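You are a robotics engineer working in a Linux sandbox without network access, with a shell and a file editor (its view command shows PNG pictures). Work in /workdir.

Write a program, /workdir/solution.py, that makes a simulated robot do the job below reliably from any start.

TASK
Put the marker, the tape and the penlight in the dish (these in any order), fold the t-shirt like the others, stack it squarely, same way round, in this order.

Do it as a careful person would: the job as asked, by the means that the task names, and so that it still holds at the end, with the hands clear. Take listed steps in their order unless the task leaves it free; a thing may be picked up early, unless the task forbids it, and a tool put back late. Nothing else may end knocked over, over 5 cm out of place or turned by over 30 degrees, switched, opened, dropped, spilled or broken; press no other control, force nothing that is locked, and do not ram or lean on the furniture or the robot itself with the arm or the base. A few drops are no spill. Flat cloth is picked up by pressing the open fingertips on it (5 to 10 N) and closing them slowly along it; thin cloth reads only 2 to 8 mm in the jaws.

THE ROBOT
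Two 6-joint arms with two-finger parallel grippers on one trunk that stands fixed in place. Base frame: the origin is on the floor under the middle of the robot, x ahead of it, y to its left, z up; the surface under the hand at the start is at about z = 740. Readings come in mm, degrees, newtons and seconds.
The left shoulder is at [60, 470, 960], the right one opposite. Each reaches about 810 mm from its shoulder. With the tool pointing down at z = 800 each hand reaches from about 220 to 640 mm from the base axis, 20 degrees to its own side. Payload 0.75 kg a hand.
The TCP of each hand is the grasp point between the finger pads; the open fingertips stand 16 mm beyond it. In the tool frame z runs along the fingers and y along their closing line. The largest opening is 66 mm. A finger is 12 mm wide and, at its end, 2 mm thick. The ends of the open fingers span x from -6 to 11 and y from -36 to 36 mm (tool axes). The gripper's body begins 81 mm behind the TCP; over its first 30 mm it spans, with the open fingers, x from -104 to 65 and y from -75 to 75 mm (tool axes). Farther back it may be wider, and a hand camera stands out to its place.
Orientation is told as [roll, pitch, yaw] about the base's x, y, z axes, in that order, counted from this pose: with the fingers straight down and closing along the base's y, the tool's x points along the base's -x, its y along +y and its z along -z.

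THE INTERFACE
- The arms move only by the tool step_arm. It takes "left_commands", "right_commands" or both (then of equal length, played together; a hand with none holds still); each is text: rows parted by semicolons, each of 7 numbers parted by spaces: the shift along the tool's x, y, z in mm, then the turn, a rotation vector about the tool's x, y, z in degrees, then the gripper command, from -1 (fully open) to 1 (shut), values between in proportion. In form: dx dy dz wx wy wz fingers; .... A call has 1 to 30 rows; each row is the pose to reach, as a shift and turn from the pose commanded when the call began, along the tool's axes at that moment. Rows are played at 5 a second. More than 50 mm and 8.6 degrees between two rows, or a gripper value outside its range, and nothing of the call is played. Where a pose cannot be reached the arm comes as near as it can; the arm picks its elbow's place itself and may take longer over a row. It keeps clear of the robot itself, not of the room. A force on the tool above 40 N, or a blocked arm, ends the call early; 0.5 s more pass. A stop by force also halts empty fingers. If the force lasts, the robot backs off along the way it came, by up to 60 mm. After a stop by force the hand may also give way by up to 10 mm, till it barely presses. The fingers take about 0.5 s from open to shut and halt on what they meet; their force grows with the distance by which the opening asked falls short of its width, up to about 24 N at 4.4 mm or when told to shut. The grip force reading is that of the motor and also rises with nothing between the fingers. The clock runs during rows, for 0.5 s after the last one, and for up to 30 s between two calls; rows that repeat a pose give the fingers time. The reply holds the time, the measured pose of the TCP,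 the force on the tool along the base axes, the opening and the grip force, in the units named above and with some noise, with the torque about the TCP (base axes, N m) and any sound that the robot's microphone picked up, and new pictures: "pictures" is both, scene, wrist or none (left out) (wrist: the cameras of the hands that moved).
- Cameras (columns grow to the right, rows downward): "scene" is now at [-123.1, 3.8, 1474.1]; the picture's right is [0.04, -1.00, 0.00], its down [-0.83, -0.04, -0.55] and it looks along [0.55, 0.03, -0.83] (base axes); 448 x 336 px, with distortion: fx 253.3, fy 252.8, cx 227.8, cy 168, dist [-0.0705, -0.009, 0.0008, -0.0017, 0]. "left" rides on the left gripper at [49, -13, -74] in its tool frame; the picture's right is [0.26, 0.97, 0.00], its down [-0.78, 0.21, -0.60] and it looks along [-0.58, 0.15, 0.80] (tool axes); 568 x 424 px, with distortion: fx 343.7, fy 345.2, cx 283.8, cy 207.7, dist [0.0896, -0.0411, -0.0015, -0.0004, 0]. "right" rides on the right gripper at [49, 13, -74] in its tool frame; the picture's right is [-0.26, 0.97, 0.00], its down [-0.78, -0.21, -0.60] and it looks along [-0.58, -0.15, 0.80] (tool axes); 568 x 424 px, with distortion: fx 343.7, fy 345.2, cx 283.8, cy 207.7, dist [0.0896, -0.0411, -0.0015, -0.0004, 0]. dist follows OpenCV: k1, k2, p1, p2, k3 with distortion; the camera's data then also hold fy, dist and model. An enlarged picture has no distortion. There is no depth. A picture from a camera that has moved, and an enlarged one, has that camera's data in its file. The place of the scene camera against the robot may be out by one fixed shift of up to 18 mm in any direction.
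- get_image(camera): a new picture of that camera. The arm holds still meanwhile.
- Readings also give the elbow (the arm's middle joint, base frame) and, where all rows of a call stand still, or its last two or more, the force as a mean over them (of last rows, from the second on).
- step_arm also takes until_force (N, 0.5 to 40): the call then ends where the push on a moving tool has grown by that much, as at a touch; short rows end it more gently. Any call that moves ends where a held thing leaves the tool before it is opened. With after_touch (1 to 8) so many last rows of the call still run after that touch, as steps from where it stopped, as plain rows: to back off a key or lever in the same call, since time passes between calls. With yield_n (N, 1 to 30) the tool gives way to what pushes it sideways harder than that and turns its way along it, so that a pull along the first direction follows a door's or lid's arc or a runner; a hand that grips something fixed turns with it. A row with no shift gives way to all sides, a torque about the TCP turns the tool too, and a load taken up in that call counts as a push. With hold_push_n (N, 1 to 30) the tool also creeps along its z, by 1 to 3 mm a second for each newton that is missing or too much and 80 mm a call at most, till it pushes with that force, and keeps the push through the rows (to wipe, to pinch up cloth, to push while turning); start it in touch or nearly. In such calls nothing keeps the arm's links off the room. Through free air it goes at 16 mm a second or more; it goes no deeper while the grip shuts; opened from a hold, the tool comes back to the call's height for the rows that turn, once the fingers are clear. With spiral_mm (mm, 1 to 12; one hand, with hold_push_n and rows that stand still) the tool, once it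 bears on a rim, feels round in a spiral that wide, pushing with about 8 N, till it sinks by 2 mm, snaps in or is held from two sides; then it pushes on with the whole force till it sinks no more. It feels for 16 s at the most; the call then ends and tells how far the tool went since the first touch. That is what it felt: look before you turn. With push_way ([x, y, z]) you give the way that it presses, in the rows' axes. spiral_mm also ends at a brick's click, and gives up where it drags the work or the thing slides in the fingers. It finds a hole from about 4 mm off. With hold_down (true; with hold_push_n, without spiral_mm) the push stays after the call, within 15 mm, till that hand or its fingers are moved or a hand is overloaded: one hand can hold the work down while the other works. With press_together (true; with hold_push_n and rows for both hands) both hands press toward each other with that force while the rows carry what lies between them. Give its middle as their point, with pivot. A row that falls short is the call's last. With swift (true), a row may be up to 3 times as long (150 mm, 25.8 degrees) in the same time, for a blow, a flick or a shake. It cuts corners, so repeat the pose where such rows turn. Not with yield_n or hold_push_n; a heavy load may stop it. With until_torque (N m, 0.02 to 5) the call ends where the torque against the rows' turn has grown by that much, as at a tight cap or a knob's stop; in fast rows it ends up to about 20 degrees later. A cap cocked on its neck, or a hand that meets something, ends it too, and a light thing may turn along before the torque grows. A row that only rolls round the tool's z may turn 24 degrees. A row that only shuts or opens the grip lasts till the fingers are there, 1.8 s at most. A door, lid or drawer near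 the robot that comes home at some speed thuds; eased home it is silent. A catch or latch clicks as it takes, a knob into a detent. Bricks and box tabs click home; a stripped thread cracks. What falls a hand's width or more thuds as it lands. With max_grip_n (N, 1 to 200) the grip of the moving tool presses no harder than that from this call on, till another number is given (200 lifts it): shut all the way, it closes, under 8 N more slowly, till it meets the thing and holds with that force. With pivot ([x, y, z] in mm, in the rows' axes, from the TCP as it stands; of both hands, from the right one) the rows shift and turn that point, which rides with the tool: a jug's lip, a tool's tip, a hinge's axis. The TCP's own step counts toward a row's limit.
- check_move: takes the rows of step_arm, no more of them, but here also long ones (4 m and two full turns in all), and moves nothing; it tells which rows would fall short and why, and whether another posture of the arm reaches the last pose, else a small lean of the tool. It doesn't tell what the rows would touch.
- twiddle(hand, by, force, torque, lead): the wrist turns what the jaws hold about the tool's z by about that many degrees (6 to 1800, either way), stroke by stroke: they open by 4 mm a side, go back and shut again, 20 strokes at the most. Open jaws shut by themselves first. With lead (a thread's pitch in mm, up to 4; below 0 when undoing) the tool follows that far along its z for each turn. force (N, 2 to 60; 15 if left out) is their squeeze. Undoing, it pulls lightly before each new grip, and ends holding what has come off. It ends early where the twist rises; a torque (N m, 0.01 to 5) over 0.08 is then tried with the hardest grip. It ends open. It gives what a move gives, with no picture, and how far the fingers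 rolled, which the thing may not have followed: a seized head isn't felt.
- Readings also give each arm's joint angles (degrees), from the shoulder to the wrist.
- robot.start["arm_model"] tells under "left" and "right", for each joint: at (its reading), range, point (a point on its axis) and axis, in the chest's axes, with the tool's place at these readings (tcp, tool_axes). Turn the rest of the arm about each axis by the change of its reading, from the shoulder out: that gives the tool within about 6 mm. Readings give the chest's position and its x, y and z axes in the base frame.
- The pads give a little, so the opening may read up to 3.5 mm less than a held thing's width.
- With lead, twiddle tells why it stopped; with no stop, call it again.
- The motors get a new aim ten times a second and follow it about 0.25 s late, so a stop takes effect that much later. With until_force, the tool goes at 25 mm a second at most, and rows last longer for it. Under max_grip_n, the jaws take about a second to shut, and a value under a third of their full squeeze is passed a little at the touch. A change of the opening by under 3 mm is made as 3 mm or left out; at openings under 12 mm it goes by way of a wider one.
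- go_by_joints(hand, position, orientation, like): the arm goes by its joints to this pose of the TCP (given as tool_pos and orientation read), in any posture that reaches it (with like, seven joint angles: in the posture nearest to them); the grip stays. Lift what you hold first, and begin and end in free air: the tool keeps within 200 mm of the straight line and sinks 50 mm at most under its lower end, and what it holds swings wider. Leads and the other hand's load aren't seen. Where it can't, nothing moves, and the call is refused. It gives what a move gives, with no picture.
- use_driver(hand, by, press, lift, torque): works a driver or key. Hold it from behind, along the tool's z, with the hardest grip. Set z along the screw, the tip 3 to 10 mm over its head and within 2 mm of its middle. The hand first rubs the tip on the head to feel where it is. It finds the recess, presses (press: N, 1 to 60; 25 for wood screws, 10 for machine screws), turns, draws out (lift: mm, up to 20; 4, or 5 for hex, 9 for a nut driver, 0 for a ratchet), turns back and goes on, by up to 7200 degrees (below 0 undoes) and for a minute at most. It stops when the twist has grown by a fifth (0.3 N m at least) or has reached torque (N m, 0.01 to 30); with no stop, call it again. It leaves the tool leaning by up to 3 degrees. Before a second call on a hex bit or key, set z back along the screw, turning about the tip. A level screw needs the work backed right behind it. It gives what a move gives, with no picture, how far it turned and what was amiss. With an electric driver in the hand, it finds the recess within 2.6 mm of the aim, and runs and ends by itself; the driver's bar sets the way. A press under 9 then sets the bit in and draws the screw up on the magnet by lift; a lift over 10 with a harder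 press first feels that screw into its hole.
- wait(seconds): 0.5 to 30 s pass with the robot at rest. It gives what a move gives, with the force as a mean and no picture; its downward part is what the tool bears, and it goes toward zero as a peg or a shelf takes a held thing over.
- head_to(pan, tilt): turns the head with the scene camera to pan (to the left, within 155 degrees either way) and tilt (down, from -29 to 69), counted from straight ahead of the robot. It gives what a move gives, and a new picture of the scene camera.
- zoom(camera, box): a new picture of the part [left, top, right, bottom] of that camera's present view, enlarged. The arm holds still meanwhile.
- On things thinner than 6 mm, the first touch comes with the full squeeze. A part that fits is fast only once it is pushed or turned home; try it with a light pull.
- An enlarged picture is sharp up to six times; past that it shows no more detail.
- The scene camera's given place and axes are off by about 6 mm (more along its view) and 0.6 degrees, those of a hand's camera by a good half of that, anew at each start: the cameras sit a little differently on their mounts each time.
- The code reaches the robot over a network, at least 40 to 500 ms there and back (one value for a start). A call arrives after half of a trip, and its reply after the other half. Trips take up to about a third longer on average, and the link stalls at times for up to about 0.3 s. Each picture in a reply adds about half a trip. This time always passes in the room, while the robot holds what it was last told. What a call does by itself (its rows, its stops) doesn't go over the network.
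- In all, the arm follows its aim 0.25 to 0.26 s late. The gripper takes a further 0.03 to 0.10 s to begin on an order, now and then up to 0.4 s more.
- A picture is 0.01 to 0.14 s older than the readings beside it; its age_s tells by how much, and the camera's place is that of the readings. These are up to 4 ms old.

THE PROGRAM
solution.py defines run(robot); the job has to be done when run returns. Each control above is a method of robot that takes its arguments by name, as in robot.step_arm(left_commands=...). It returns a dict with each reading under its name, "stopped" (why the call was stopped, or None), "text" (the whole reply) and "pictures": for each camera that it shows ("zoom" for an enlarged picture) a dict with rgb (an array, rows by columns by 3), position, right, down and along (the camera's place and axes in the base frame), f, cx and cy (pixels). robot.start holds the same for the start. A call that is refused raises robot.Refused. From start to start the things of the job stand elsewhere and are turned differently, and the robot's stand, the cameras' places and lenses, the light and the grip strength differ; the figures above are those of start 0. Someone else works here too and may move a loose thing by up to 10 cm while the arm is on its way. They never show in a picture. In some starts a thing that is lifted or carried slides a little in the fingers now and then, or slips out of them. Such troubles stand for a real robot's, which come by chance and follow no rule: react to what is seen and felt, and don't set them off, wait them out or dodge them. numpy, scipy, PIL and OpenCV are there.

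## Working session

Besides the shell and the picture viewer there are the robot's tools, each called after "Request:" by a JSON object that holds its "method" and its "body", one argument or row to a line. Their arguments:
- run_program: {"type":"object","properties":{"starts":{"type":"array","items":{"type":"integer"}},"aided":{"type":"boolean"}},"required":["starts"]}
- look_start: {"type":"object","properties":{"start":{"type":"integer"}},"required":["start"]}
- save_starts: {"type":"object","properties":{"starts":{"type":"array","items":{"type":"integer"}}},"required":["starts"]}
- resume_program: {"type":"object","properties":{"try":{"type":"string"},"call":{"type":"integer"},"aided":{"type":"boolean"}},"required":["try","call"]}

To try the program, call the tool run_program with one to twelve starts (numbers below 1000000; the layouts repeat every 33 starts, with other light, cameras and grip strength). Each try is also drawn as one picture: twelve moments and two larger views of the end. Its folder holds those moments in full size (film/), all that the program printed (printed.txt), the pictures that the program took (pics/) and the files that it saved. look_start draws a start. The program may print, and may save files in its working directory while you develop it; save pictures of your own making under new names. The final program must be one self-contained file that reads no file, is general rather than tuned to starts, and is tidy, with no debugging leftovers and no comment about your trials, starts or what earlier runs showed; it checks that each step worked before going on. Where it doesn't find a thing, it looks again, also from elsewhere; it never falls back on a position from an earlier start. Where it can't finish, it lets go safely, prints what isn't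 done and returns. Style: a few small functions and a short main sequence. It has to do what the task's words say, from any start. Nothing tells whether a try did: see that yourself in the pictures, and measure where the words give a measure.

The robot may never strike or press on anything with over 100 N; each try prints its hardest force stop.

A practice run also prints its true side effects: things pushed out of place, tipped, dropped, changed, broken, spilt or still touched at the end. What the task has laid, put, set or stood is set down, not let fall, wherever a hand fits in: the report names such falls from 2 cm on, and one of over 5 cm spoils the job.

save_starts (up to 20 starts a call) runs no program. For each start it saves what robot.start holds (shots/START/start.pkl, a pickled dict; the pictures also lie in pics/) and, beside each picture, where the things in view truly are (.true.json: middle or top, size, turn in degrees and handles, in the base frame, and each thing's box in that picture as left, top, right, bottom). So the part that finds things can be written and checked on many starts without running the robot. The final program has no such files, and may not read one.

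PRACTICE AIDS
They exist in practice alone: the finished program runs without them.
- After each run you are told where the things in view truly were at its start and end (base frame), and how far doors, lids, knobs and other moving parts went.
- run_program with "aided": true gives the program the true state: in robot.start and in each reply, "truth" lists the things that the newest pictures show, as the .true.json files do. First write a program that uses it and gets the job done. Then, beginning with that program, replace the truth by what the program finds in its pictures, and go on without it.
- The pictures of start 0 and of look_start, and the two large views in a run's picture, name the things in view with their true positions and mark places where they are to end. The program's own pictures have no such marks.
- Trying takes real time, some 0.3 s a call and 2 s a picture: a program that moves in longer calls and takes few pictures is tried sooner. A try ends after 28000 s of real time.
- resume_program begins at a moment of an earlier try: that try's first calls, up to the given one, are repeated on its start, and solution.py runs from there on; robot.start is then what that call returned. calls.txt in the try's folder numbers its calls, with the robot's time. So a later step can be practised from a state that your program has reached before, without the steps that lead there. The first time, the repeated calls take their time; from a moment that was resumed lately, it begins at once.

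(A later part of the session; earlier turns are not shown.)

```bash
cd /workdir; cat dev/src/c_cloth.py dev/src/d_main.py
```

```text
# ---------------------------------------------------------------- the t-shirt

SHIRT_LENGTH = 700.0
Pile = namedtuple('Pile', 'frame length width top')


def cloth_outline(eyes, centre, radius, z=TABLE + 5):
    """The outline of the largest piece of cloth around a point."""
    picture = eyes.look(at(centre, TABLE), radius)
    outlines = coloured(picture, 'cloth')
    if not outlines:
        raise Failed('the t-shirt is nowhere to be seen')
    return on_plane(picture, outlines[0], z)


def survey_pile(arms, eyes):
    """Feels for the pile's top and measures its edges. Its frame starts at the top shirt's neck."""
    outline = cloth_outline(eyes, (440, -600), (270, 200), TABLE + 30)
    middle = (outline.min(0) + outline.max(0)) / 2
    picture = eyes.last
    arms.move({'right': [(at(middle, 900), tool(0), SHUT), (at(middle, 830),)]})
    top = arms.feel('right', 85)
    note('pile top', top)  # dev
    arms.park(['right'])
    upper, lower = (on_plane(picture, coloured(picture, 'cloth')[0], z) for z in (top - 6, (top + TABLE) / 2 + 2))
    flank = upper[(abs(upper[:, 0] - middle[0]) < 110) & (upper[:, 1] < middle[1])]
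    yaw = math.degrees(math.atan(np.polyfit(flank[:, 0], flank[:, 1], 1)[0]))
    axes = Frame((0, 0), yaw)
    far, right = axes.measure(lower)[0].min(), np.median(axes.measure(flank)[1])
    near, left = axes.measure(lower)[0].max(), np.percentile(axes.measure(lower)[1], 90)
    return Pile(Frame(axes(far, (left + right) / 2)[:2], yaw), near - far, left - right, top)


def neck_of(outline, frame):
    """The middle between the two peaks of the neckline, which lie about the frame's middle line."""
    d, w = frame.measure(outline)
    peaks = [outline[np.argmin(np.where((0 < side * w) & (side * w < 130), d, np.inf))] for side in (1, -1)]
    return np.mean(peaks, 0)


def spread_shirt(eyes, centre):
    """The outline and the frame of the t-shirt while both sleeves are out."""
    outline = cloth_outline(eyes, centre, (340, 400))
    cuffs = outline[[np.argmax(outline[:, 1]), np.argmin(outline[:, 1])]]
    rough = Frame(cuffs.mean(0), bearing(cuffs[0] - cuffs[1]) - 90)
    return outline, Frame(neck_of(outline, rough), rough.yaw)


def hem_middle(outline, frame):
    """(d, w) of the hem's middle; the trunk may hide one corner, so d is that of the lower one."""
    d, w = frame.measure(outline)
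    corners = [np.argmax(d + w), np.argmax(d - w)]
    return d[corners].max(), w[corners].mean()


def hem_at(outline, frame, w):
    d, across = frame.measure(outline)
    return d[abs(across - w) < 12].max()


def side_at(outline, frame, d, side):
    along, w = frame.measure(outline)
    return side * (side * w[abs(along - d) < 12]).max()


def press(arms, grips, surface):
    """Sets the open fingertips on the cloth; grips maps hands to (place, axes, opening)."""
    arms.move({hand: [(at(place, surface + 100), axes, opening), (at(place, surface + 40),)]
               for hand, (place, axes, opening) in grips.items()})
    arms.approach({hand: at(place, surface + 28) for hand, (place, _, _) in grips.items()})
    goals = {hand: at(place, surface - 4 + lowest(axes, opening)) for hand, (place, axes, opening) in grips.items()}
    arms.approach(goals)
    for _ in range(2):
        light = [hand for hand in grips if arms.tip(hand)[2] - goals[hand][2] < 3]
        note(' press', {h: (np.round(arms.tip(h) - goals[h], 1).tolist(), arms.reply[h + '_force'][2]) for h in grips})  # dev
        if not light:
            break
        for hand in light:
            goals[hand][2] -= 3
        arms.shift(light, (0, 0, -3), (0, 0, -3))


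def holds_cloth(arms, hands):
    return all(arms.width(hand) > 0.7 for hand in hands)


def pinch(arms, grips, surface=TABLE):
    """Pinches the cloth up. Returns whether every hand holds it; if not, all let go."""
    press(arms, grips, surface)
    arms.grip(grips, SHUT)
    if holds_cloth(arms, grips):
        arms.shift(grips, (0, 0, 16), (0, 0, 16))
    note(' pinch', {h: arms.width(h) for h in grips}, 't', arms.reply['t'])  # dev
    if holds_cloth(arms, grips):
        return True
    let_go(arms, grips, np.zeros(2))
    return False


def let_go(arms, hands, away, opening=36):
    arms.grip(hands, opening)
    arms.shift(hands, at(12 * away, 25), at(15 * away, 80))


def persist(what, attempt, *arguments):
    for _ in range(3):
        if attempt(*arguments):
            return
    raise Failed(what + ' failed three times')


def free_hem(arms, eyes):
    """Moves the hem away from the trunk, so that the hands have room to take it by its edge."""
    outline, shirt = spread_shirt(eyes, (520, -30))
    hem, middle = hem_middle(outline, shirt)
    state('init', eyes); note(' shirt', np.round(shirt.neck), round(shirt.yaw, 1), round(hem), round(middle))  # dev
    w0 = K['hw'] + (0 if K['shift'] == 'press' else K.get('dw', 30))
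    places = {hand: shirt(hem - 20, middle + side * w0) for hand, side in SIDE.items()}
    ways = {hand: TRUNK_CLEARANCE + 32 - place[0] for hand, place in places.items() if place[0] < TRUNK_CLEARANCE + 20}
    if not ways:
        return
    grips = {hand: (places[hand], tool(shirt.yaw, 18, 180), 40 if K['shift'] == 'press' else 34) for hand in ways}
    if K['shift'] == 'press':
        press(arms, grips, TABLE)
        arms.move({hand: [(arms.aim[hand][0] + (way + 5, 0, 0),)] for hand, way in ways.items()}, step=15, hold=1)
        arms.shift(ways, (0, 0, 70))
    else:
        pinch(arms, grips)
        arms.move({hand: [(arms.aim[hand][0] + (way / 2, 0, 8),), (arms.aim[hand][0] + (way, 0, -4),)] for hand, way in ways.items()}, step=20)
        let_go(arms, ways, np.zeros(2))
    arms.move({hand: [(at((400, 330 * side), 930), tool(-90 * side))] for hand, side in SIDE.items()})


def take_hem(arms, eyes):
    """Takes the hem by its edge with both hands, one finger of each beside it and one on it."""
    outline, shirt = spread_shirt(eyes, (520, -30))
    state('freed', eyes)  # dev
    _, middle = hem_middle(outline, shirt)
    grips = {}
    for hand, side in SIDE.items():
        across = middle + side * K['hw']
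        place = shirt(hem_at(outline, shirt, across) - K['W'] / 2 + K['out'], across)
        grips[hand] = place, tool(-90 * side), K['W']
    note(' hem', round(middle), {h: np.round(g[0]) for h, g in grips.items()})  # dev
    return pinch(arms, grips)


def carry_hem(arms, table, spread, stations, step=40):
    """Leads both hands through stations (d, height, lean toward the neck) of the table's frame."""
    ways = {hand: [] for hand in SIDE}
    for d, height, lean in stations:
        for hand, side in SIDE.items():
            tip = table(d, side * spread, TABLE + height)
            ways[hand].append((tip, reaching(hand, tip, tool(table.yaw - 90 * side, lean, table.yaw))))
    if not (arms.move(ways, step) and holds_cloth(arms, SIDE)):
        raise Failed('the hem slipped from the fingers')


def fold_hem(arms, eyes, table, length):
    """Lifts the hem, draws the shirt smooth until its neck is at the table frame's origin, and lays the hem over."""
    free_hem(arms, eyes)
    persist('taking the hem', take_hem, arms, eyes)
    spread = np.linalg.norm(arms.tip('left') - arms.tip('right')) / 2 + K.get('spread', -2)
    begin = np.mean([table.measure(arms.tip(hand))[0] for hand in SIDE])
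    back, height = 465, 330
    carry_hem(arms, table, spread, [(begin, 100, 0), (begin + 30, 220, 5), (back, height, 10)])
    for _ in range(4):
        neck = neck_of(cloth_outline(eyes, table(-10, 0), (130, 170)), table)
        short = -table.measure(neck)[0]
        note(' neck', np.round(neck), round(short), back, TRUTH.get('work t-shirt', {}).get('neck'))  # dev
        if short < 7:
            break
        back += short + 4
        carry_hem(arms, table, spread, [(back, height, 10)], 15)
    state('up', eyes, True)  # dev
    land = K['land'] - short
    rise = length - K['land']
    carry_hem(arms, table, spread, [(length + 15, rise + K['apex'], 0), (land + K['run'] + 110, 140, -20), (land + K['run'], 38, K['lean'])])
    carry_hem(arms, table, spread, [(land, 32, K['lean'])], 20)
    arms.approach({hand: table(land, side * spread, TABLE + K['endz']) for hand, side in SIDE.items()})
    state('rawover', eyes, True)  # dev
    let_go(arms, SIDE, table.up)
    arms.park()


def take_cuff(arms, eyes, hand, shirt):
    """Pinches a sleeve near its end, halfway down the folded shirt."""
    outline = cloth_outline(eyes, shirt(CUFF, SIDE[hand] * 200), (200, 210))
    place = shirt(CUFF, side_at(outline, shirt, CUFF, SIDE[hand]) - SIDE[hand] * 24)
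    return pinch(arms, {hand: (place, level(hand, place, shirt.yaw), 36)})


CUFF = 208.0


def arch(begin, end, height, count=10):
    angles = np.linspace(0, math.pi, count + 1)[1:]
    return [at((begin + end) / 2 + (begin - end) / 2 * math.cos(a),
               begin[2] + (end[2] - begin[2]) * a / math.pi + height * math.sin(a)) for a in angles]


def fold_left_side(arms, eyes, table, width):
    _, shirt = spread_shirt(eyes, table(150, 0))
    state('half', eyes); note(' shirt', np.round(shirt.neck), round(shirt.yaw, 1))  # dev
    persist('taking the left sleeve', take_cuff, arms, eyes, 'left', shirt)
    d, w = shirt.measure(arms.tip('left'))
    way = arch(shirt(d, w, TABLE + 12), shirt(d, width - w + K['slack'], TABLE + 28), 100)
    if not arms.move({'left': [(tip, reaching('left', tip, tool(shirt.yaw))) for tip in way]}, 35):
        raise Failed('the left sleeve slipped from the fingers')
    let_go(arms, ['left'], -shirt.left)
    arms.park(['left'])
    return shirt


def draw_to_pile(arms, eyes, shirt, pile):
    """Draws the shirt by its right sleeve until its right third lies on the pile."""
    outline = cloth_outline(eyes, shirt(170, -60), (240, 330))
    state('flap', eyes); note(' fold at', [round(side_at(outline, shirt, d, 1)) for d in (60, 190, 320)])  # dev
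    persist('taking the right sleeve', take_cuff, arms, eyes, 'right', shirt)
    neck = pile.frame(-K['ahead'], pile.width + K['gap'])[:2]
    start, way = arms.tip('right')[:2], neck - shirt.neck
    over = pile.top + 18
    arms.move({'right': [(at(start + 0.08 * way, over - 8),), (at(start + 0.5 * way, over + 3),), (at(start + 0.85 * way, over),)]}, 25)
    for _ in range(3):
        seen = neck_of(cloth_outline(eyes, neck - 30 * shirt.up + 30 * shirt.left, (110, 130)), Frame(neck, shirt.yaw))
        d, w = Frame(neck, shirt.yaw).measure(seen)
        note(' drawn', np.round(seen), round(d), round(w), TRUTH.get('work t-shirt', {}).get('neck')); keep('rawneck', eyes.last)  # dev
        if w < 5 or not holds_cloth(arms, ['right']):
            break
        arms.shift(['right'], at(-w * shirt.left, 0), step=15)
    let_go(arms, ['right'], -shirt.left)
    arms.move({'right': [(at((350, -640), 960), tool(0))]})
    return Frame(seen, shirt.yaw)


def take_fold(arms, eyes, shirt):
    outline = cloth_outline(eyes, shirt(170, 40), (240, 200))
    state('dragged', eyes); note(' fold at', [round(side_at(outline, shirt, d, 1)) for d in (60, 190, 320)])  # dev
    place = shirt(K['turn_d'], side_at(outline, shirt, K['turn_d'], 1) - 15)
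    return pinch(arms, {'right': (place, reaching('right', place, tool(shirt.yaw, 20, shirt.yaw - 90)), 50)})


def turn_onto_pile(arms, eyes, shirt, pile):
    """Turns the shirt over its right fold onto the pile, like a page."""
    persist('taking the folded side', take_fold, arms, eyes, shirt)
    begin = arms.tip('right')
    end = pile.frame(pile.frame.measure(begin)[0] - K.get('skew', 0), 22 - pile.width / 2, pile.top + 23)
    way = arch(at(begin, TABLE + 20), end, K['arc'])
    leans = np.linspace(20, -20, len(way) + 1)[1:]
    if not arms.move({'right': [(tip, tool(shirt.yaw, lean, shirt.yaw - 90)) for tip, lean in zip(way, leans)]}, K.get('turn_step', 35)):
        raise Failed('the folded side slipped from the fingers')
    arms.approach({'right': end})
    let_go(arms, ['right'], -shirt.left, 50)


def pile_state(name, arms, eyes, pile):  # dev
    arms.move({'right': [(at(arms.aim['right'][0], 900),), (at((330, -800), 1000), tool(0))]})  # dev
    eyes.look(pile.frame(180, 0, 790), (230, 200)); state(name, eyes)  # dev


def square_corners(arms, eyes, pile):
    right = -pile.width / 2
    for d, sign in ((pile.length, 1), (25, -1)):
        if K['fix'] == 'edge':
            pull = 8 if sign > 0 else 25
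            place = pile.frame(d - sign * (40 + pull), right + 32)
            if pinch(arms, {'right': (place, tool(pile.frame.yaw), 60)}, pile.top + 4):
                arms.move({'right': [(pile.frame(d - sign * 36, right + 20, pile.top + 22),)]}, 12, 1)
                let_go(arms, ['right'], -pile.frame.left, 50)
        if K['fix'] == 'pinch':
            pull = 12 if sign > 0 else 30
            place = pile.frame(d - sign * (40 + pull), right + 60)
            if pinch(arms, {'right': (place, tool(pile.frame.yaw), 32)}, pile.top + 6):
                arms.move({'right': [(pile.frame(d - sign * 36, right + 32, pile.top + 22),)]}, 12, 1)
                let_go(arms, ['right'], -pile.frame.left, 40)
        if K['fix'] == 'wipe':
            pull = 15 if sign > 0 else 35
            place = pile.frame(d - sign * (35 + pull), right + 70)
            arms.move({'right': [(at(place, pile.top + 100), tool(pile.frame.yaw + 90), 30), (at(place, pile.top + 40),)]})
            arms.approach({'right': at(place, pile.top + 8)}); note(' wipe', arms.tip('right'), arms.reply['right_force'])
            arms.shift(['right'], at(-sign * pull * pile.frame.up - 42 * pile.frame.left, 0), step=12); note(' wiped', arms.tip('right'), arms.reply['right_force'])
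            arms.shift(['right'], (0, 0, 70))


def run(robot):
    K.update(variant(robot))  # dev
    arms, eyes = Arms(robot), Eyes(robot)
    try:
        eyes.calibrate(arms)
        arms.park()
        pile = survey_pile(arms, eyes)
        note('pile', np.round(pile.frame.neck), round(pile.frame.yaw, 1), np.round(pile[1:]))  # dev
        table = Frame(pile.frame(-K['ahead'] - 8, pile.width / 2 + 381)[:2], pile.frame.yaw)
        relay = relay_spot(eyes.look((380, 0, TABLE), 200))
        things = {name: find(arms, eyes, name) for name in ('dish', *SLOTS)}
        home = things.pop('dish')
        dish = slide_dish(arms, eyes, home, max(home.centre[1], table(0, 462)[1]))
        for name, thing in things.items():
            if K.get('quick') and name != 'penlight':  # dev
                pick(arms, eyes, 'right', name, thing, TABLE) and set_down(arms, 'right', name, Thing(pile.frame(-85, 60 if name == 'tape' else -50)[:2], 0 if name == 'tape' else 70), TABLE); continue  # dev
            dish = put_in_dish(arms, eyes, name, thing, dish, relay)
        arms.park()
        note('items done', arms.reply['t'])  # dev
        if not K.get('items_only'):  # dev
            fold_hem(arms, eyes, table, pile.length)
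            shirt = fold_left_side(arms, eyes, table, pile.width)
            shirt = draw_to_pile(arms, eyes, shirt, pile)
            turn_onto_pile(arms, eyes, shirt, pile)
            pile_state('end', arms, eyes, pile)  # dev
            square_corners(arms, eyes, pile)
            pile_state('end2', arms, eyes, pile)  # dev
        dish = slide_dish(arms, eyes, find(arms, eyes, 'dish', dish.centre), home.centre[1])
        arms.park()
        eyes.look(at(dish.centre, TABLE), 130); keep('rawdish', eyes.last); note('done', arms.reply['t'])  # dev
    except Failed as failure:
        print('Not done:', failure)
        note('FAILED', failure)  # dev
```

```bash
cd /workdir; cat dev/src/b_items.py; cat dev/seq.py; cat dev/viz.py
```

```text
# ---------------------------------------------------------------- the dish and the small things

def find(arms, eyes, name, near=None):
    """Finds a thing; if it doesn't show, looks again with the hands out of the way, then elsewhere."""
    thing = spot_thing(eyes.look(at(near, TABLE), 170), name) if near is not None else None
    if not thing:
        arms.park()
        thing = eyes.search(name, near)
    if not thing:
        arms.move({hand: [(at((420, 620 * side), 1180),)] for hand, side in SIDE.items()})
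        thing = eyes.search(name, near)
    if not thing:
        raise Failed('the %s is nowhere to be seen' % name)
    return thing


def dish_axes(dish):
    """The bearing of the dish's length, and unit vectors along it and to its left."""
    yaw = nearest_turn(dish.yaw, 0)
    return yaw, heading(yaw), heading(yaw + 90)


def slide_dish(arms, eyes, dish, goal_y):
    """Slides the dish sideways with the open fingertips against its left wall."""
    for _ in range(3):
        yaw, _, across = dish_axes(dish)
        way = goal_y - dish.centre[1]
        if abs(way) < 18:
            return dish
        contact, slack = (56, -25) if way > 0 else (80, 25)
        start = dish.centre + (contact + slack) * across
        end = dish.centre + contact * across + (0, way)
        axes = level('left', at(start, TABLE), yaw + 90)
        arms.move({'left': [(at(start, 850), axes, OPEN)]})
        seen = spot_thing(eyes.look(at(dish.centre, TABLE), 170), 'dish')
        if seen and np.linalg.norm(seen.centre - dish.centre) > 15:
            dish = seen
            continue
        arms.move({'left': [(at(start, 790),)]})
        arms.approach({'left': at(start, TABLE + 14)})
        if arms.tip('left')[2] < TABLE + 24:
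            arms.shift(['left'], at(end - start, 0), at(end - start + slack / 2 * across, 0), step=20)
        arms.shift(['left'], (0, 0, 130))
        dish = find(arms, eyes, 'dish', dish.centre + (0, way))
        note('dish', np.round(dish.centre), round(dish.yaw), goal_y, TRUTH.get('dish', {}).get('centre'))  # dev
    if abs(goal_y - dish.centre[1]) > 30:
        raise Failed('the dish could not be slid')
    return dish


def holds(arms, hand, name):
    return abs(arms.width(hand) - SIZES[name][1]) < 8


def pick(arms, eyes, hand, name, thing, base):
    """Takes a thing from above, after a last look at it. Returns whether the hand holds it."""
    _, width, height = SIZES[name]
    for _ in range(3):
        yaw = nearest_turn(thing.yaw, 0, 90) if name == 'tape' else thing.yaw
        axes = level(hand, at(thing.centre, base), yaw)
        opening = min(width + 20, OPEN)
        arms.move({hand: [(at(thing.centre, base + 125), axes, opening), (at(thing.centre, base + 105),)]})
        seen = spot_thing(eyes.look(at(thing.centre, base), 150), name, base)
        note('pick', hand, name, np.round(thing.centre), round(thing.yaw), seen and (np.round(seen.centre), round(seen.yaw)), {k: TRUTH.get(name, {}).get(k) for k in ('centre', 'yaw')}); keep('pick_' + name, eyes.last)  # dev
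        if not seen:
            return False
        turned = nearest_turn(seen.yaw - thing.yaw, 0, 90 if name == 'tape' else 180)
        moved, thing = np.linalg.norm(seen.centre - thing.centre), seen
        if moved < 15 and abs(turned) < 8:
            break
    arms.move({hand: [(at(thing.centre, base + height + 14),)]})
    arms.approach({hand: at(thing.centre, base + height + 8)})
    goal = at(thing.centre, base + 2 + lowest(axes, opening))
    arms.approach({hand: goal})
    note(' down', np.round(arms.tip(hand) - goal, 1))  # dev
    if arms.tip(hand)[2] > goal[2] + 8:
        arms.shift([hand], (0, 0, 100))
        return False
    arms.grip([hand], SHUT)
    lifted = holds(arms, hand, name) and arms.shift([hand], (0, 0, 55), step=30) and holds(arms, hand, name)
    note(' lifted', lifted, arms.width(hand))  # dev
    if not lifted:
        arms.grip([hand], opening)
        arms.shift([hand], (0, 0, 90))
    return lifted


def set_down(arms, hand, name, place, base):
    """Carries the held thing low over the table and sets it down. Returns whether it got there."""
    axes = level(hand, at(place.centre, base), place.yaw)
    carried = arms.move({hand: [(at(place.centre, TABLE + 62), axes), (at(place.centre, base + 42),)]}, step=35)
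    carried = carried and holds(arms, hand, name)
    if carried:
        arms.approach({hand: at(place.centre, base + 36)})
        goal = at(place.centre, base + 1 + lowest(axes, SIZES[name][1]))
        arms.approach({hand: goal})
        note(' set', np.round(place.centre), round(place.yaw), np.round(arms.tip(hand) - goal, 1), arms.width(hand))  # dev
    arms.grip([hand], min(SIZES[name][1] + 11, OPEN))
    arms.shift([hand], (0, 0, 35), step=18)
    arms.shift([hand], (0, 0, 85))
    return carried


def in_dish(picture, name, dish):
    """Whether a good part of the thing shows within the dish's walls, and none of it outside."""
    _, along, across = dish_axes(dish)
    length, width, height = SIZES[name]
    for outline in coloured(picture, name):
        points = on_plane(picture, outline, TABLE + 4 + 0.8 * height)
        extent = abs((points - dish.centre) @ np.c_[along, across]).max(0)
        if cv2.contourArea(cv2.convexHull(points)) > 0.3 * length * width and all(extent < np.array(SIZES['dish'][:2]) / 2 + 4):
            return True
    return False


def put_in_dish(arms, eyes, name, thing, dish, relay):
    """Only the left hand reaches the dish: the right one passes things by way of the relay spot."""
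    base = TABLE
    for _ in range(7):
        hand = 'left' if thing.centre[1] > -115 else 'right'
        near = thing.centre
        if pick(arms, eyes, hand, name, thing, base):
            if hand == 'left':
                dish = spot_thing(eyes.look(at(dish.centre, TABLE), 190), 'dish') or dish
                yaw, along, across = dish_axes(dish)
                a, b, turn = SLOTS[name]
                place = Thing(dish.centre + a * along + b * across, yaw + turn)
            else:
                place = Thing(relay.centre, relay.yaw + (90 if name == 'tape' else 0))
            base = TABLE + 4
            set_down(arms, hand, name, place, base)
            near = arms.tip(hand)[:2]
        if hand == 'right':
            arms.move({hand: [(at((380, -420), 960), tool(0))]})
        dish = find(arms, eyes, 'dish', dish.centre)
        if in_dish(eyes.look(at(dish.centre, TABLE), 130), name, dish):
            keep('in_' + name, eyes.last)  # dev
            return dish
        thing = find(arms, eyes, name, near)
    raise Failed('the %s could not be put in the dish' % name)


def relay_spot(picture):
    """The smoothest place that both hands reach, and the bearing of the cloth's folds there."""
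    x, y = np.meshgrid(np.arange(200, 560, 2.0), np.arange(-180, 180, 2.0), indexing='ij')
    pixels = project(picture, np.dstack([x, y, np.full_like(x, TABLE + 5)])).astype(np.float32)
    grey = cv2.remap(cv2.cvtColor(picture['rgb'], cv2.COLOR_RGB2GRAY), pixels, None, cv2.INTER_LINEAR)
    dx, dy = np.gradient(cv2.GaussianBlur(np.log(grey + 5.0), (0, 0), 1.5))
    roughness = cv2.GaussianBlur(np.hypot(dx, dy), (0, 0), 9)
    shared = (x > 285) & (np.hypot(x - 60, abs(y) + 470) < ARM_LENGTH + 10)
    best = np.unravel_index(np.argmin(np.where(shared, roughness, np.inf)), x.shape)
    around = np.hypot(x - x[best] - 30, y - y[best]) < 70
    across = bearing((np.sum((dx * dx - dy * dy)[around]), np.sum(2 * (dx * dy)[around]))) / 2
    return Thing(np.array([x[best] - 5, y[best]]), across + 90)
from viz import *
import os
def tile(f,w,xr=(150,780),yr=(-450,350),z=745):
    p=loadpic(f); n=os.path.basename(f)[:-4]; s=f.split('/')[-2].split('start')[-1]
    raw=any(k in n for k in ('grip','edge','hang','hung','turned','fwd','up','raw'))
    if 'end' in n or 'pile' in n: im=ortho([p],z=795,xr=(100,730),yr=(-900,-100),res=800/w)
    elif raw or p['right'][0]<-0.3: im=cv2.resize(p['rgb'],(w,int(w*p['rgb'].shape[0]/p['rgb'].shape[1])),interpolation=cv2.INTER_AREA if w<p['rgb'].shape[1] else cv2.INTER_CUBIC)
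    else: im=ortho([p],z=z,xr=xr,yr=yr,res=(yr[1]-yr[0])/w)
    return label(im[:,:w],s+' '+n)
if __name__=='__main__':
    run,starts,names=sys.argv[1],sys.argv[2].split(','),sys.argv[3].split(','); cols=int(sys.argv[4]) if len(sys.argv)>4 else 4
    ims=[]
    for s in starts:
        for n in names:
            for f in sorted(glob.glob(f'../runs/{run}_*{s}/[0-9]*_{n}.pkl')):
                if f.split('/')[-2].endswith('start'+s) or s=='': ims.append(tile(f,1440//cols))
    sheet(ims,cols,'out/b.png')
import pickle,json,sys,glob,numpy as np,cv2
from PIL import Image
def loadpic(f):
    if f.endswith('.pkl'): return pickle.load(open(f,'rb'))
    d=json.load(open(f[:-4]+'.json')); d={k:(np.array(v) if isinstance(v,list) else v) for k,v in d.items()}
    d['rgb']=np.array(Image.open(f).convert('RGB')); return d
def project(p,P):
    d=np.asarray(P,float)-p['position']; z=d@p['along']; z=np.where(z>1,z,np.nan)
    x=d@p['right']/z; y=d@p['down']/z
    if 'dist' in p:
        k1,k2,p1,p2,k3=p['dist']; r=x*x+y*y; r=np.where(r<2,r,np.nan); f=1+k1*r+k2*r*r+k3*r**3
        x,y=x*f+2*p1*x*y+p2*(r+2*x*x),y*f+p1*(r+2*y*y)+2*p2*x*y
    return np.stack([p['cx']+p['f']*x,p['cy']+p.get('fy',p['f'])*y],-1)
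def ortho(pics,z=742,xr=(100,1050),yr=(-850,750),res=1.25,grid=True):
    xs=np.arange(xr[1],xr[0],-res); ys=np.arange(yr[1],yr[0],-res)
    X,Y=np.meshgrid(xs,ys,indexing='ij'); out=np.zeros(X.shape+(3,),np.uint8)
    for p in pics:
        uv=np.nan_to_num(project(p,np.stack([X,Y,X*0+z],-1)),nan=-9).astype(np.float32)-0.0
        h,w=p['rgb'].shape[:2]; ok=(uv[...,0]>=0)&(uv[...,0]<w-1)&(uv[...,1]>=0)&(uv[...,1]<h-1)
        out[ok]=cv2.remap(p['rgb'],uv[...,0],uv[...,1],cv2.INTER_CUBIC)[ok]
    if grid:
        g=out.copy()
        for x in range(int(np.ceil(xr[0]/100))*100,xr[1],100):
            r=int((xr[1]-x)/res); cv2.line(g,(0,r),(g.shape[1],r),(255,255,255),1); cv2.putText(out,str(x),(2,r-2),0,.4,(255,255,0),1); cv2.putText(g,str(x),(2,r-2),0,.4,(255,255,0),1)
        for y in range(int(np.ceil(yr[0]/100))*100,yr[1],100):
            c=int((yr[1]-y)/res); cv2.line(g,(c,0),(c,g.shape[0]),(255,255,255),1); cv2.putText(out,str(y),(c+2,12),0,.4,(255,255,0),1); cv2.putText(g,str(y),(c+2,12),0,.4,(255,255,0),1)
        out=cv2.addWeighted(out,.75,g,.25,0)
    return out
def sheet(ims,cols,fn,w=None):
    if w: ims=[cv2.resize(i,(w,int(i.shape[0]*w/i.shape[1])),interpolation=cv2.INTER_AREA if w<i.shape[1] else cv2.INTER_CUBIC) for i in ims]
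    H=max(i.shape[0] for i in ims); W=max(i.shape[1] for i in ims); rows=-(-len(ims)//cols)
    o=np.zeros((H*rows,W*cols,3),np.uint8)
    for k,i in enumerate(ims): o[k//cols*H:k//cols*H+i.shape[0],k%cols*W:k%cols*W+i.shape[1]]=i
    Image.fromarray(o).save(fn)
def label(im,t):
    im=im.copy(); cv2.putText(im,t,(30,34),0,.6,(0,0,0),4); cv2.putText(im,t,(30,34),0,.6,(255,255,0),1); return im
```

```bash
cd /workdir; ls runs | tail -15; for s in 9 7; do echo == $s; ls runs/014_start$s; cut -c1-330 runs/014_start$s/log.txt | sed -n '/items done/,$p'; done
```

```text
013_start20
013_start6
013_start7
014_start0
014_start1
014_start10
014_start11
014_start12
014_start2
014_start20
014_start3
014_start5
014_start7
014_start8
014_start9
== 9
00_pick_tape.pkl
01_pick_penlight.pkl
02_in_penlight.pkl
03_pick_marker.pkl
04_init.pkl
05_freed.pkl
06_up.pkl
07_rawover.pkl
08_half.pkl
09_flap.pkl
10_rawneck.pkl
11_rawneck.pkl
12_dragged.pkl
13_end.pkl
14_end2.pkl
15_rawdish.pkl
calls.txt
film
film.png
log.txt
pics
printed.txt
solution.py
[ 313] items done 141.1
[ 316] init {'own_corners': [[252, -292, 742], [181, 175, 750], [569, 280, 747], [679, -398, 744]], 'neck': [723.0, -59.0, 742.0], 'top_z': 784.0, 'corners': [[560, 289, 745], [181, 175, 750], [252, -292, 742], [679, -398, 744]]}
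[ 316]  shirt [725. -52.] 9.1 504 77
[ 350]  press {'left': ([-0.7, -2.2, 3.6], 11.9), 'right': ([0.5, 0.1, 5.2], 20.7)}
[ 439] freed {'own_corners': [[269, -285, 742], [261, 167, 742], [569, 280, 747], [679, -398, 744]], 'neck': [723.0, -59.0, 742.0], 'top_z': 784.0, 'corners': [[560, 289, 745], [261, 167, 742], [269, -285, 742], [671, -408, 742]]}
[ 439]  hem 70 {'left': array([278., 153., 740.]), 'right': array([ 281., -262.,  740.])}
[ 478] STOP 162.8 stopped in row 4 (right hand): the force on the tool passed its limit at 43 N (the readings are from after the stop); the commanded pose is now the measured one 4 [] {'left': (array([276., 157., 732.]), array([ 4., -7., 10.])), 'right': (array([ 273., -260.,  741.]), array([ 8., -3.,  0.]))}
[ 478]  press {'left': ([1.9, -2.9, 6.2], 2.9), 'right': ([-0.1, -1.0, 5.4], 4.9)}
[ 534]  pinch {'left': 3.6, 'right': 3.3} t 165.6
[ 606]  neck [559. -59.] -20 465 [545.0, -61.0, 742.0]
[ 616] up {'own_corners': [[112, -288, 1062], [101, 152, 1060], [421, 281, 747], [429, -405, 745]], 'neck': [545.0, -61.0, 742.0], 'top_z': 1082.0, 'corners': [[404, 300, 742], [100, 162, 1068], [410, -422, 742], [566, -134, 742]]}
[ 767] rawover {'own_corners': [[494, -288, 762], [491, 148, 766], [423, 287, 746], [428, -406, 745]], 'neck': [552.0, -63.0, 742.0], 'top_z': 787.0, 'corners': [[414, 296, 744], [221, 188, 741], [213, -303, 755], [419, -415, 743]]}
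[ 829] STOP 180.1 None 3 ['right hand out of reach, approached as far as the arm can: row 1 (row 1: joint 2 at its end (1 is at the shoulder); short by 7.0 mm and 0.0 degrees)'] {'left': (array([508., 142., 795.]), array([-1.,  0., -5.])), 'right': (array([ 506., -274.,  788.]), array([-5.,  1., -7.]))}
[ 835] STOP 181.5 None 2 ['left hand out of reach, approached as far as the arm can: row 2 (row 2: joint 2 at its end (1 is at the shoulder); short by 22.0 mm and 0.0 degrees)'] {'left': (array([511., 142., 850.]), array([ -5.,   0., -25.])), 'right': (array([ 509., -274.,  843.]), array([ -9.,  -1., -24.]))}
[ 843] half {'own_corners': [[502, -285, 770], [513, 145, 767], [423, 287, 746], [428, -406, 745]], 'neck': [552.0, -63.0, 742.0], 'top_z': 777.0, 'corners': [[414, 296, 744], [221, 187, 741], [212, -303, 754], [419, -415, 743]]}
[ 843]  shirt [558. -57.] 0.6
[ 876]  press {'left': ([3.9, -3.0, 5.5], 22.6)}
[ 938]  pinch {'left': 3.0} t 196.5
[1125] flap {'own_corners': [[503, -283, 772], [515, 54, 751], [339, 7, 763], [428, -406, 745]], 'neck': [549.0, -56.0, 742.0], 'top_z': 793.0, 'corners': [[534, 76, 749], [215, 74, 757], [212, -301, 754], [419, -415, 743]]}
[1125]  fold at [141, 138, 137]
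[1150]  press {'right': ([4.6, 1.4, 5.3], 26.4)}
[1296]  pinch {'right': 3.9} t 223.5
[1375]  drawn [ 552. -260.] 18 52 [538.0, -264.0, 742.0]
[1426]  drawn [ 553. -308.] 17 4 [536.0, -311.0, 742.0]
[1491] dragged {'own_corners': [[515, -497, 811], [496, -201, 751], [323, -261, 763], [377, -591, 780]], 'neck': [536.0, -311.0, 742.0], 'top_z': 811.0, 'corners': [[513, -179, 749], [187, -215, 758], [224, -563, 781], [519, -497, 799]]}
[1491]  fold at [130, 123, 110]
[1541]  press {'right': ([2.0, 0.3, 4.5], 11.9)}
[1636]  pinch {'right': 7.5} t 245.2
[1948] end {'own_corners': [[512, -548, 781], [476, -651, 795], [372, -562, 794], [377, -591, 780]], 'neck': [482.0, -554.0, 799.0], 'top_z': 834.0, 'corners': [[528, -450, 796], [207, -448, 804], [208, -636, 798], [502, -695, 799]]}
[2039]  press {'right': ([1.5, -1.1, 6.3], 31.5)}
[2259]  pinch {'right': 1.5} t 271.5
[2408]  press {'right': ([3.1, -1.5, 6.8], 13.2)}
[2580]  pinch {'right': 7.5} t 289.9
[2661] end2 {'own_corners': [[514, -547, 781], [507, -677, 797], [376, -565, 792], [379, -591, 780]], 'neck': [543.0, -575.0, 781.0], 'top_z': 827.0, 'corners': [[530, -451, 796], [210, -460, 794], [223, -663, 801], [525, -719, 790]]}
[2683] dish [321. 303.] 179 294.9949645996094 [321.0, 302.0, 755.0]
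[2690] done 313.1
== 7
00_pick_tape.pkl
01_pick_penlight.pkl
02_in_penlight.pkl
03_pick_marker.pkl
04_init.pkl
05_freed.pkl
06_up.pkl
07_rawover.pkl
08_half.pkl
09_flap.pkl
10_rawneck.pkl
11_rawneck.pkl
12_dragged.pkl
13_end.pkl
14_end2.pkl
15_rawdish.pkl
calls.txt
film
film.png
log.txt
pics
printed.txt
solution.py
[ 218] items done 124.8
[ 220] init {'own_corners': [[252, -242, 742], [181, 225, 750], [569, 330, 747], [679, -348, 744]], 'neck': [723.0, -9.0, 742.0], 'top_z': 784.0, 'corners': [[560, 339, 745], [181, 225, 750], [252, -242, 742], [679, -348, 744]]}
[ 220]  shirt [729.  -3.] 8.8 508 76
[ 240]  press {'left': ([2.1, -4.4, 5.4], 21.3), 'right': ([0.8, 0.0, 7.4], 21.2)}
[ 295] freed {'own_corners': [[268, -236, 742], [249, 218, 743], [569, 330, 747], [679, -348, 744]], 'neck': [723.0, -9.0, 742.0], 'top_z': 790.0, 'corners': [[560, 339, 745], [249, 218, 743], [268, -236, 742], [679, -348, 744]]}
[ 295]  hem 70 {'left': array([265., 211., 740.]), 'right': array([ 278., -216.,  740.])}
[ 317]  press {'left': ([1.9, -3.3, 5.9], 21.7), 'right': ([2.4, 0.4, 6.6], 28.5)}
[ 380]  pinch {'left': 3.1, 'right': 3.6} t 149.7
[ 447]  neck [574. -12.] -3 465 [559.0, -15.0, 742.0]
[ 457] up {'own_corners': [[121, -238, 1064], [104, 200, 1074], [439, 330, 747], [438, -357, 745]], 'neck': [559.0, -15.0, 742.0], 'top_z': 1085.0, 'corners': [[422, 349, 742], [103, 211, 1074], [419, -374, 742], [580, -88, 742]]}
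[ 585] rawover {'own_corners': [[496, -250, 766], [501, 201, 781], [439, 330, 747], [438, -359, 744]], 'neck': [561.0, -15.0, 742.0], 'top_z': 791.0, 'corners': [[431, 340, 745], [217, 233, 747], [224, -257, 750], [438, -359, 744]]}
[ 629] STOP 163.9 None 3 ['right hand out of reach, approached as far as the arm can: row 1 (row 1: joint 2 at its end (1 is at the shoulder); short by 9.0 mm and 0.0 degrees)'] {'left': (array([511., 198., 799.]), array([-0.,  0., -5.])), 'right': (array([ 509., -224.,  798.]), array([-3., -4., -6.]))}
[ 637] STOP 165.3 None 2 ['left hand out of reach, approached as far as the arm can: row 1 (row 1: joint 2 at its end (1 is at the shoulder); short by 9.0 mm and 0.0 degrees)'] {'left': (array([513., 198., 827.]), array([ -4.,   2., -27.])), 'right': (array([ 511., -224.,  825.]), array([-2., -3., -2.]))}
[ 639] STOP 166.6 None 2 ['left hand out of reach, approached as far as the arm can: row 1 (row 1: joint 2 at its end (1 is at the shoulder); short by 4.0 mm and 0.0 degrees)'] {'left': (array([511., 198., 827.]), array([ 1., -0., -2.])), 'right': (array([ 511., -224.,  839.]), array([ 1., -2., 13.]))}
[ 643] STOP 167.8 None 1 ['right hand out of reach, approached as far as the arm can: row 1 (row 1: joint 2 at its end (1 is at the shoulder); short by 3.0 mm and 2.0 degrees)'] {'left': (array([514., 198., 854.]), array([-3.,  2.,  3.])), 'right': (array([ 512., -224.,  853.]), array([-0., -2., -0.]))}
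[ 650] STOP 169.2 stopped in row 3 (right hand): the force on the tool passed its limit at 40 N (the readings are from after the stop); the commanded pose is now the measured one 14 [] {'left': (array([ 330.,  660., 1070.]), array([ 185., -460., -191.])), 'right': (array([ 330., -660., 1070.]), array([ 165.,  426., -273.]))}
[ 657] half {'own_corners': [[500, -257, 756], [510, 201, 764], [439, 330, 747], [437, -360, 744]], 'neck': [562.0, -15.0, 742.0], 'top_z': 766.0, 'corners': [[431, 340, 745], [216, 233, 746], [223, -257, 750], [437, -360, 744]]}
[ 657]  shirt [570.  -9.] -0.2
[ 690]  press {'left': ([1.6, -1.8, 6.5], 21.1)}
[ 751]  pinch {'left': 2.9} t 180.8
[ 951] flap {'own_corners': [[499, -256, 755], [511, 104, 757], [344, 56, 762], [437, -360, 744]], 'neck': [560.0, -12.0, 742.0], 'top_z': 788.0, 'corners': [[545, 122, 745], [210, 126, 748], [221, -255, 750], [437, -360, 744]]}
[ 951]  fold at [142, 145, 145]
[ 977]  press {'right': ([4.0, 2.9, 7.0], 31.1)}
[1061]  pinch {'right': 3.1} t 205.7
[1137]  drawn [ 553. -218.] 15 45 [541.0, -221.0, 742.0]
[1189]  drawn [ 546. -259.] 22 4 [540.0, -262.0, 742.0]
[1239] dragged {'own_corners': [[511, -450, 789], [486, -147, 757], [323, -207, 762], [387, -524, 780]], 'neck': [541.0, -262.0, 742.0], 'top_z': 818.0, 'corners': [[519, -129, 745], [186, -145, 774], [291, -547, 787], [451, -523, 781]]}
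[1239]  fold at [134, 130, 119]
[1272]  press {'right': ([1.2, -0.5, 4.2], 16.4)}
[1338]  pinch {'right': 6.9} t 226.8
[1602] end {'own_corners': [[506, -488, 787], [441, -598, 792], [347, -520, 799], [387, -526, 780]], 'neck': [494.0, -527.0, 781.0], 'top_z': 826.0, 'corners': [[225, -385, 803], [189, -577, 799], [468, -633, 795], [504, -396, 785]]}
[1695] STOP 245.5 stopped in row 4 (right hand): the force on the tool passed its limit at 47 N (the readings are from after the stop); the commanded pose is now the measured one 4 [] {'right': (array([ 247., -648.,  771.]), array([ 9.,  1., 17.]))}
[1695]  press {'right': ([1.4, -2.5, 11.4], 6.4)}
[1745]  pinch {'right': 0.0} t 247.3
[1893]  press {'right': ([-0.7, -0.8, 6.0], 11.7)}
[1996]  pinch {'right': 3.4} t 259.1
[2084] end2 {'own_corners': [[508, -487, 784], [462, -613, 793], [350, -522, 798], [387, -526, 780]], 'neck': [517.0, -534.0, 786.0], 'top_z': 829.0, 'corners': [[225, -385, 803], [189, -583, 800], [501, -655, 792], [511, -403, 784]]}
[2104] dish [295. 386.] 3 375.060546875 [290.0, 381.0, 755.0]
[2110] done 282.3
```

```bash
cd /workdir/dev; python3 seq.py 014 0,1,5,8,9,10,11,2,12,7,20 dragged 4; cp out/b.png out/b1.png; python3 seq.py 014 0,1,5,8,9,10,11,2,12,7,20 end 4; cp out/b.png out/b2.png; python3 seq.py 014 0,1,5,8,9,10,11,2,12,7,20 half 4; cp out/b.png out/b3.png
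```

```text
(no output)
```

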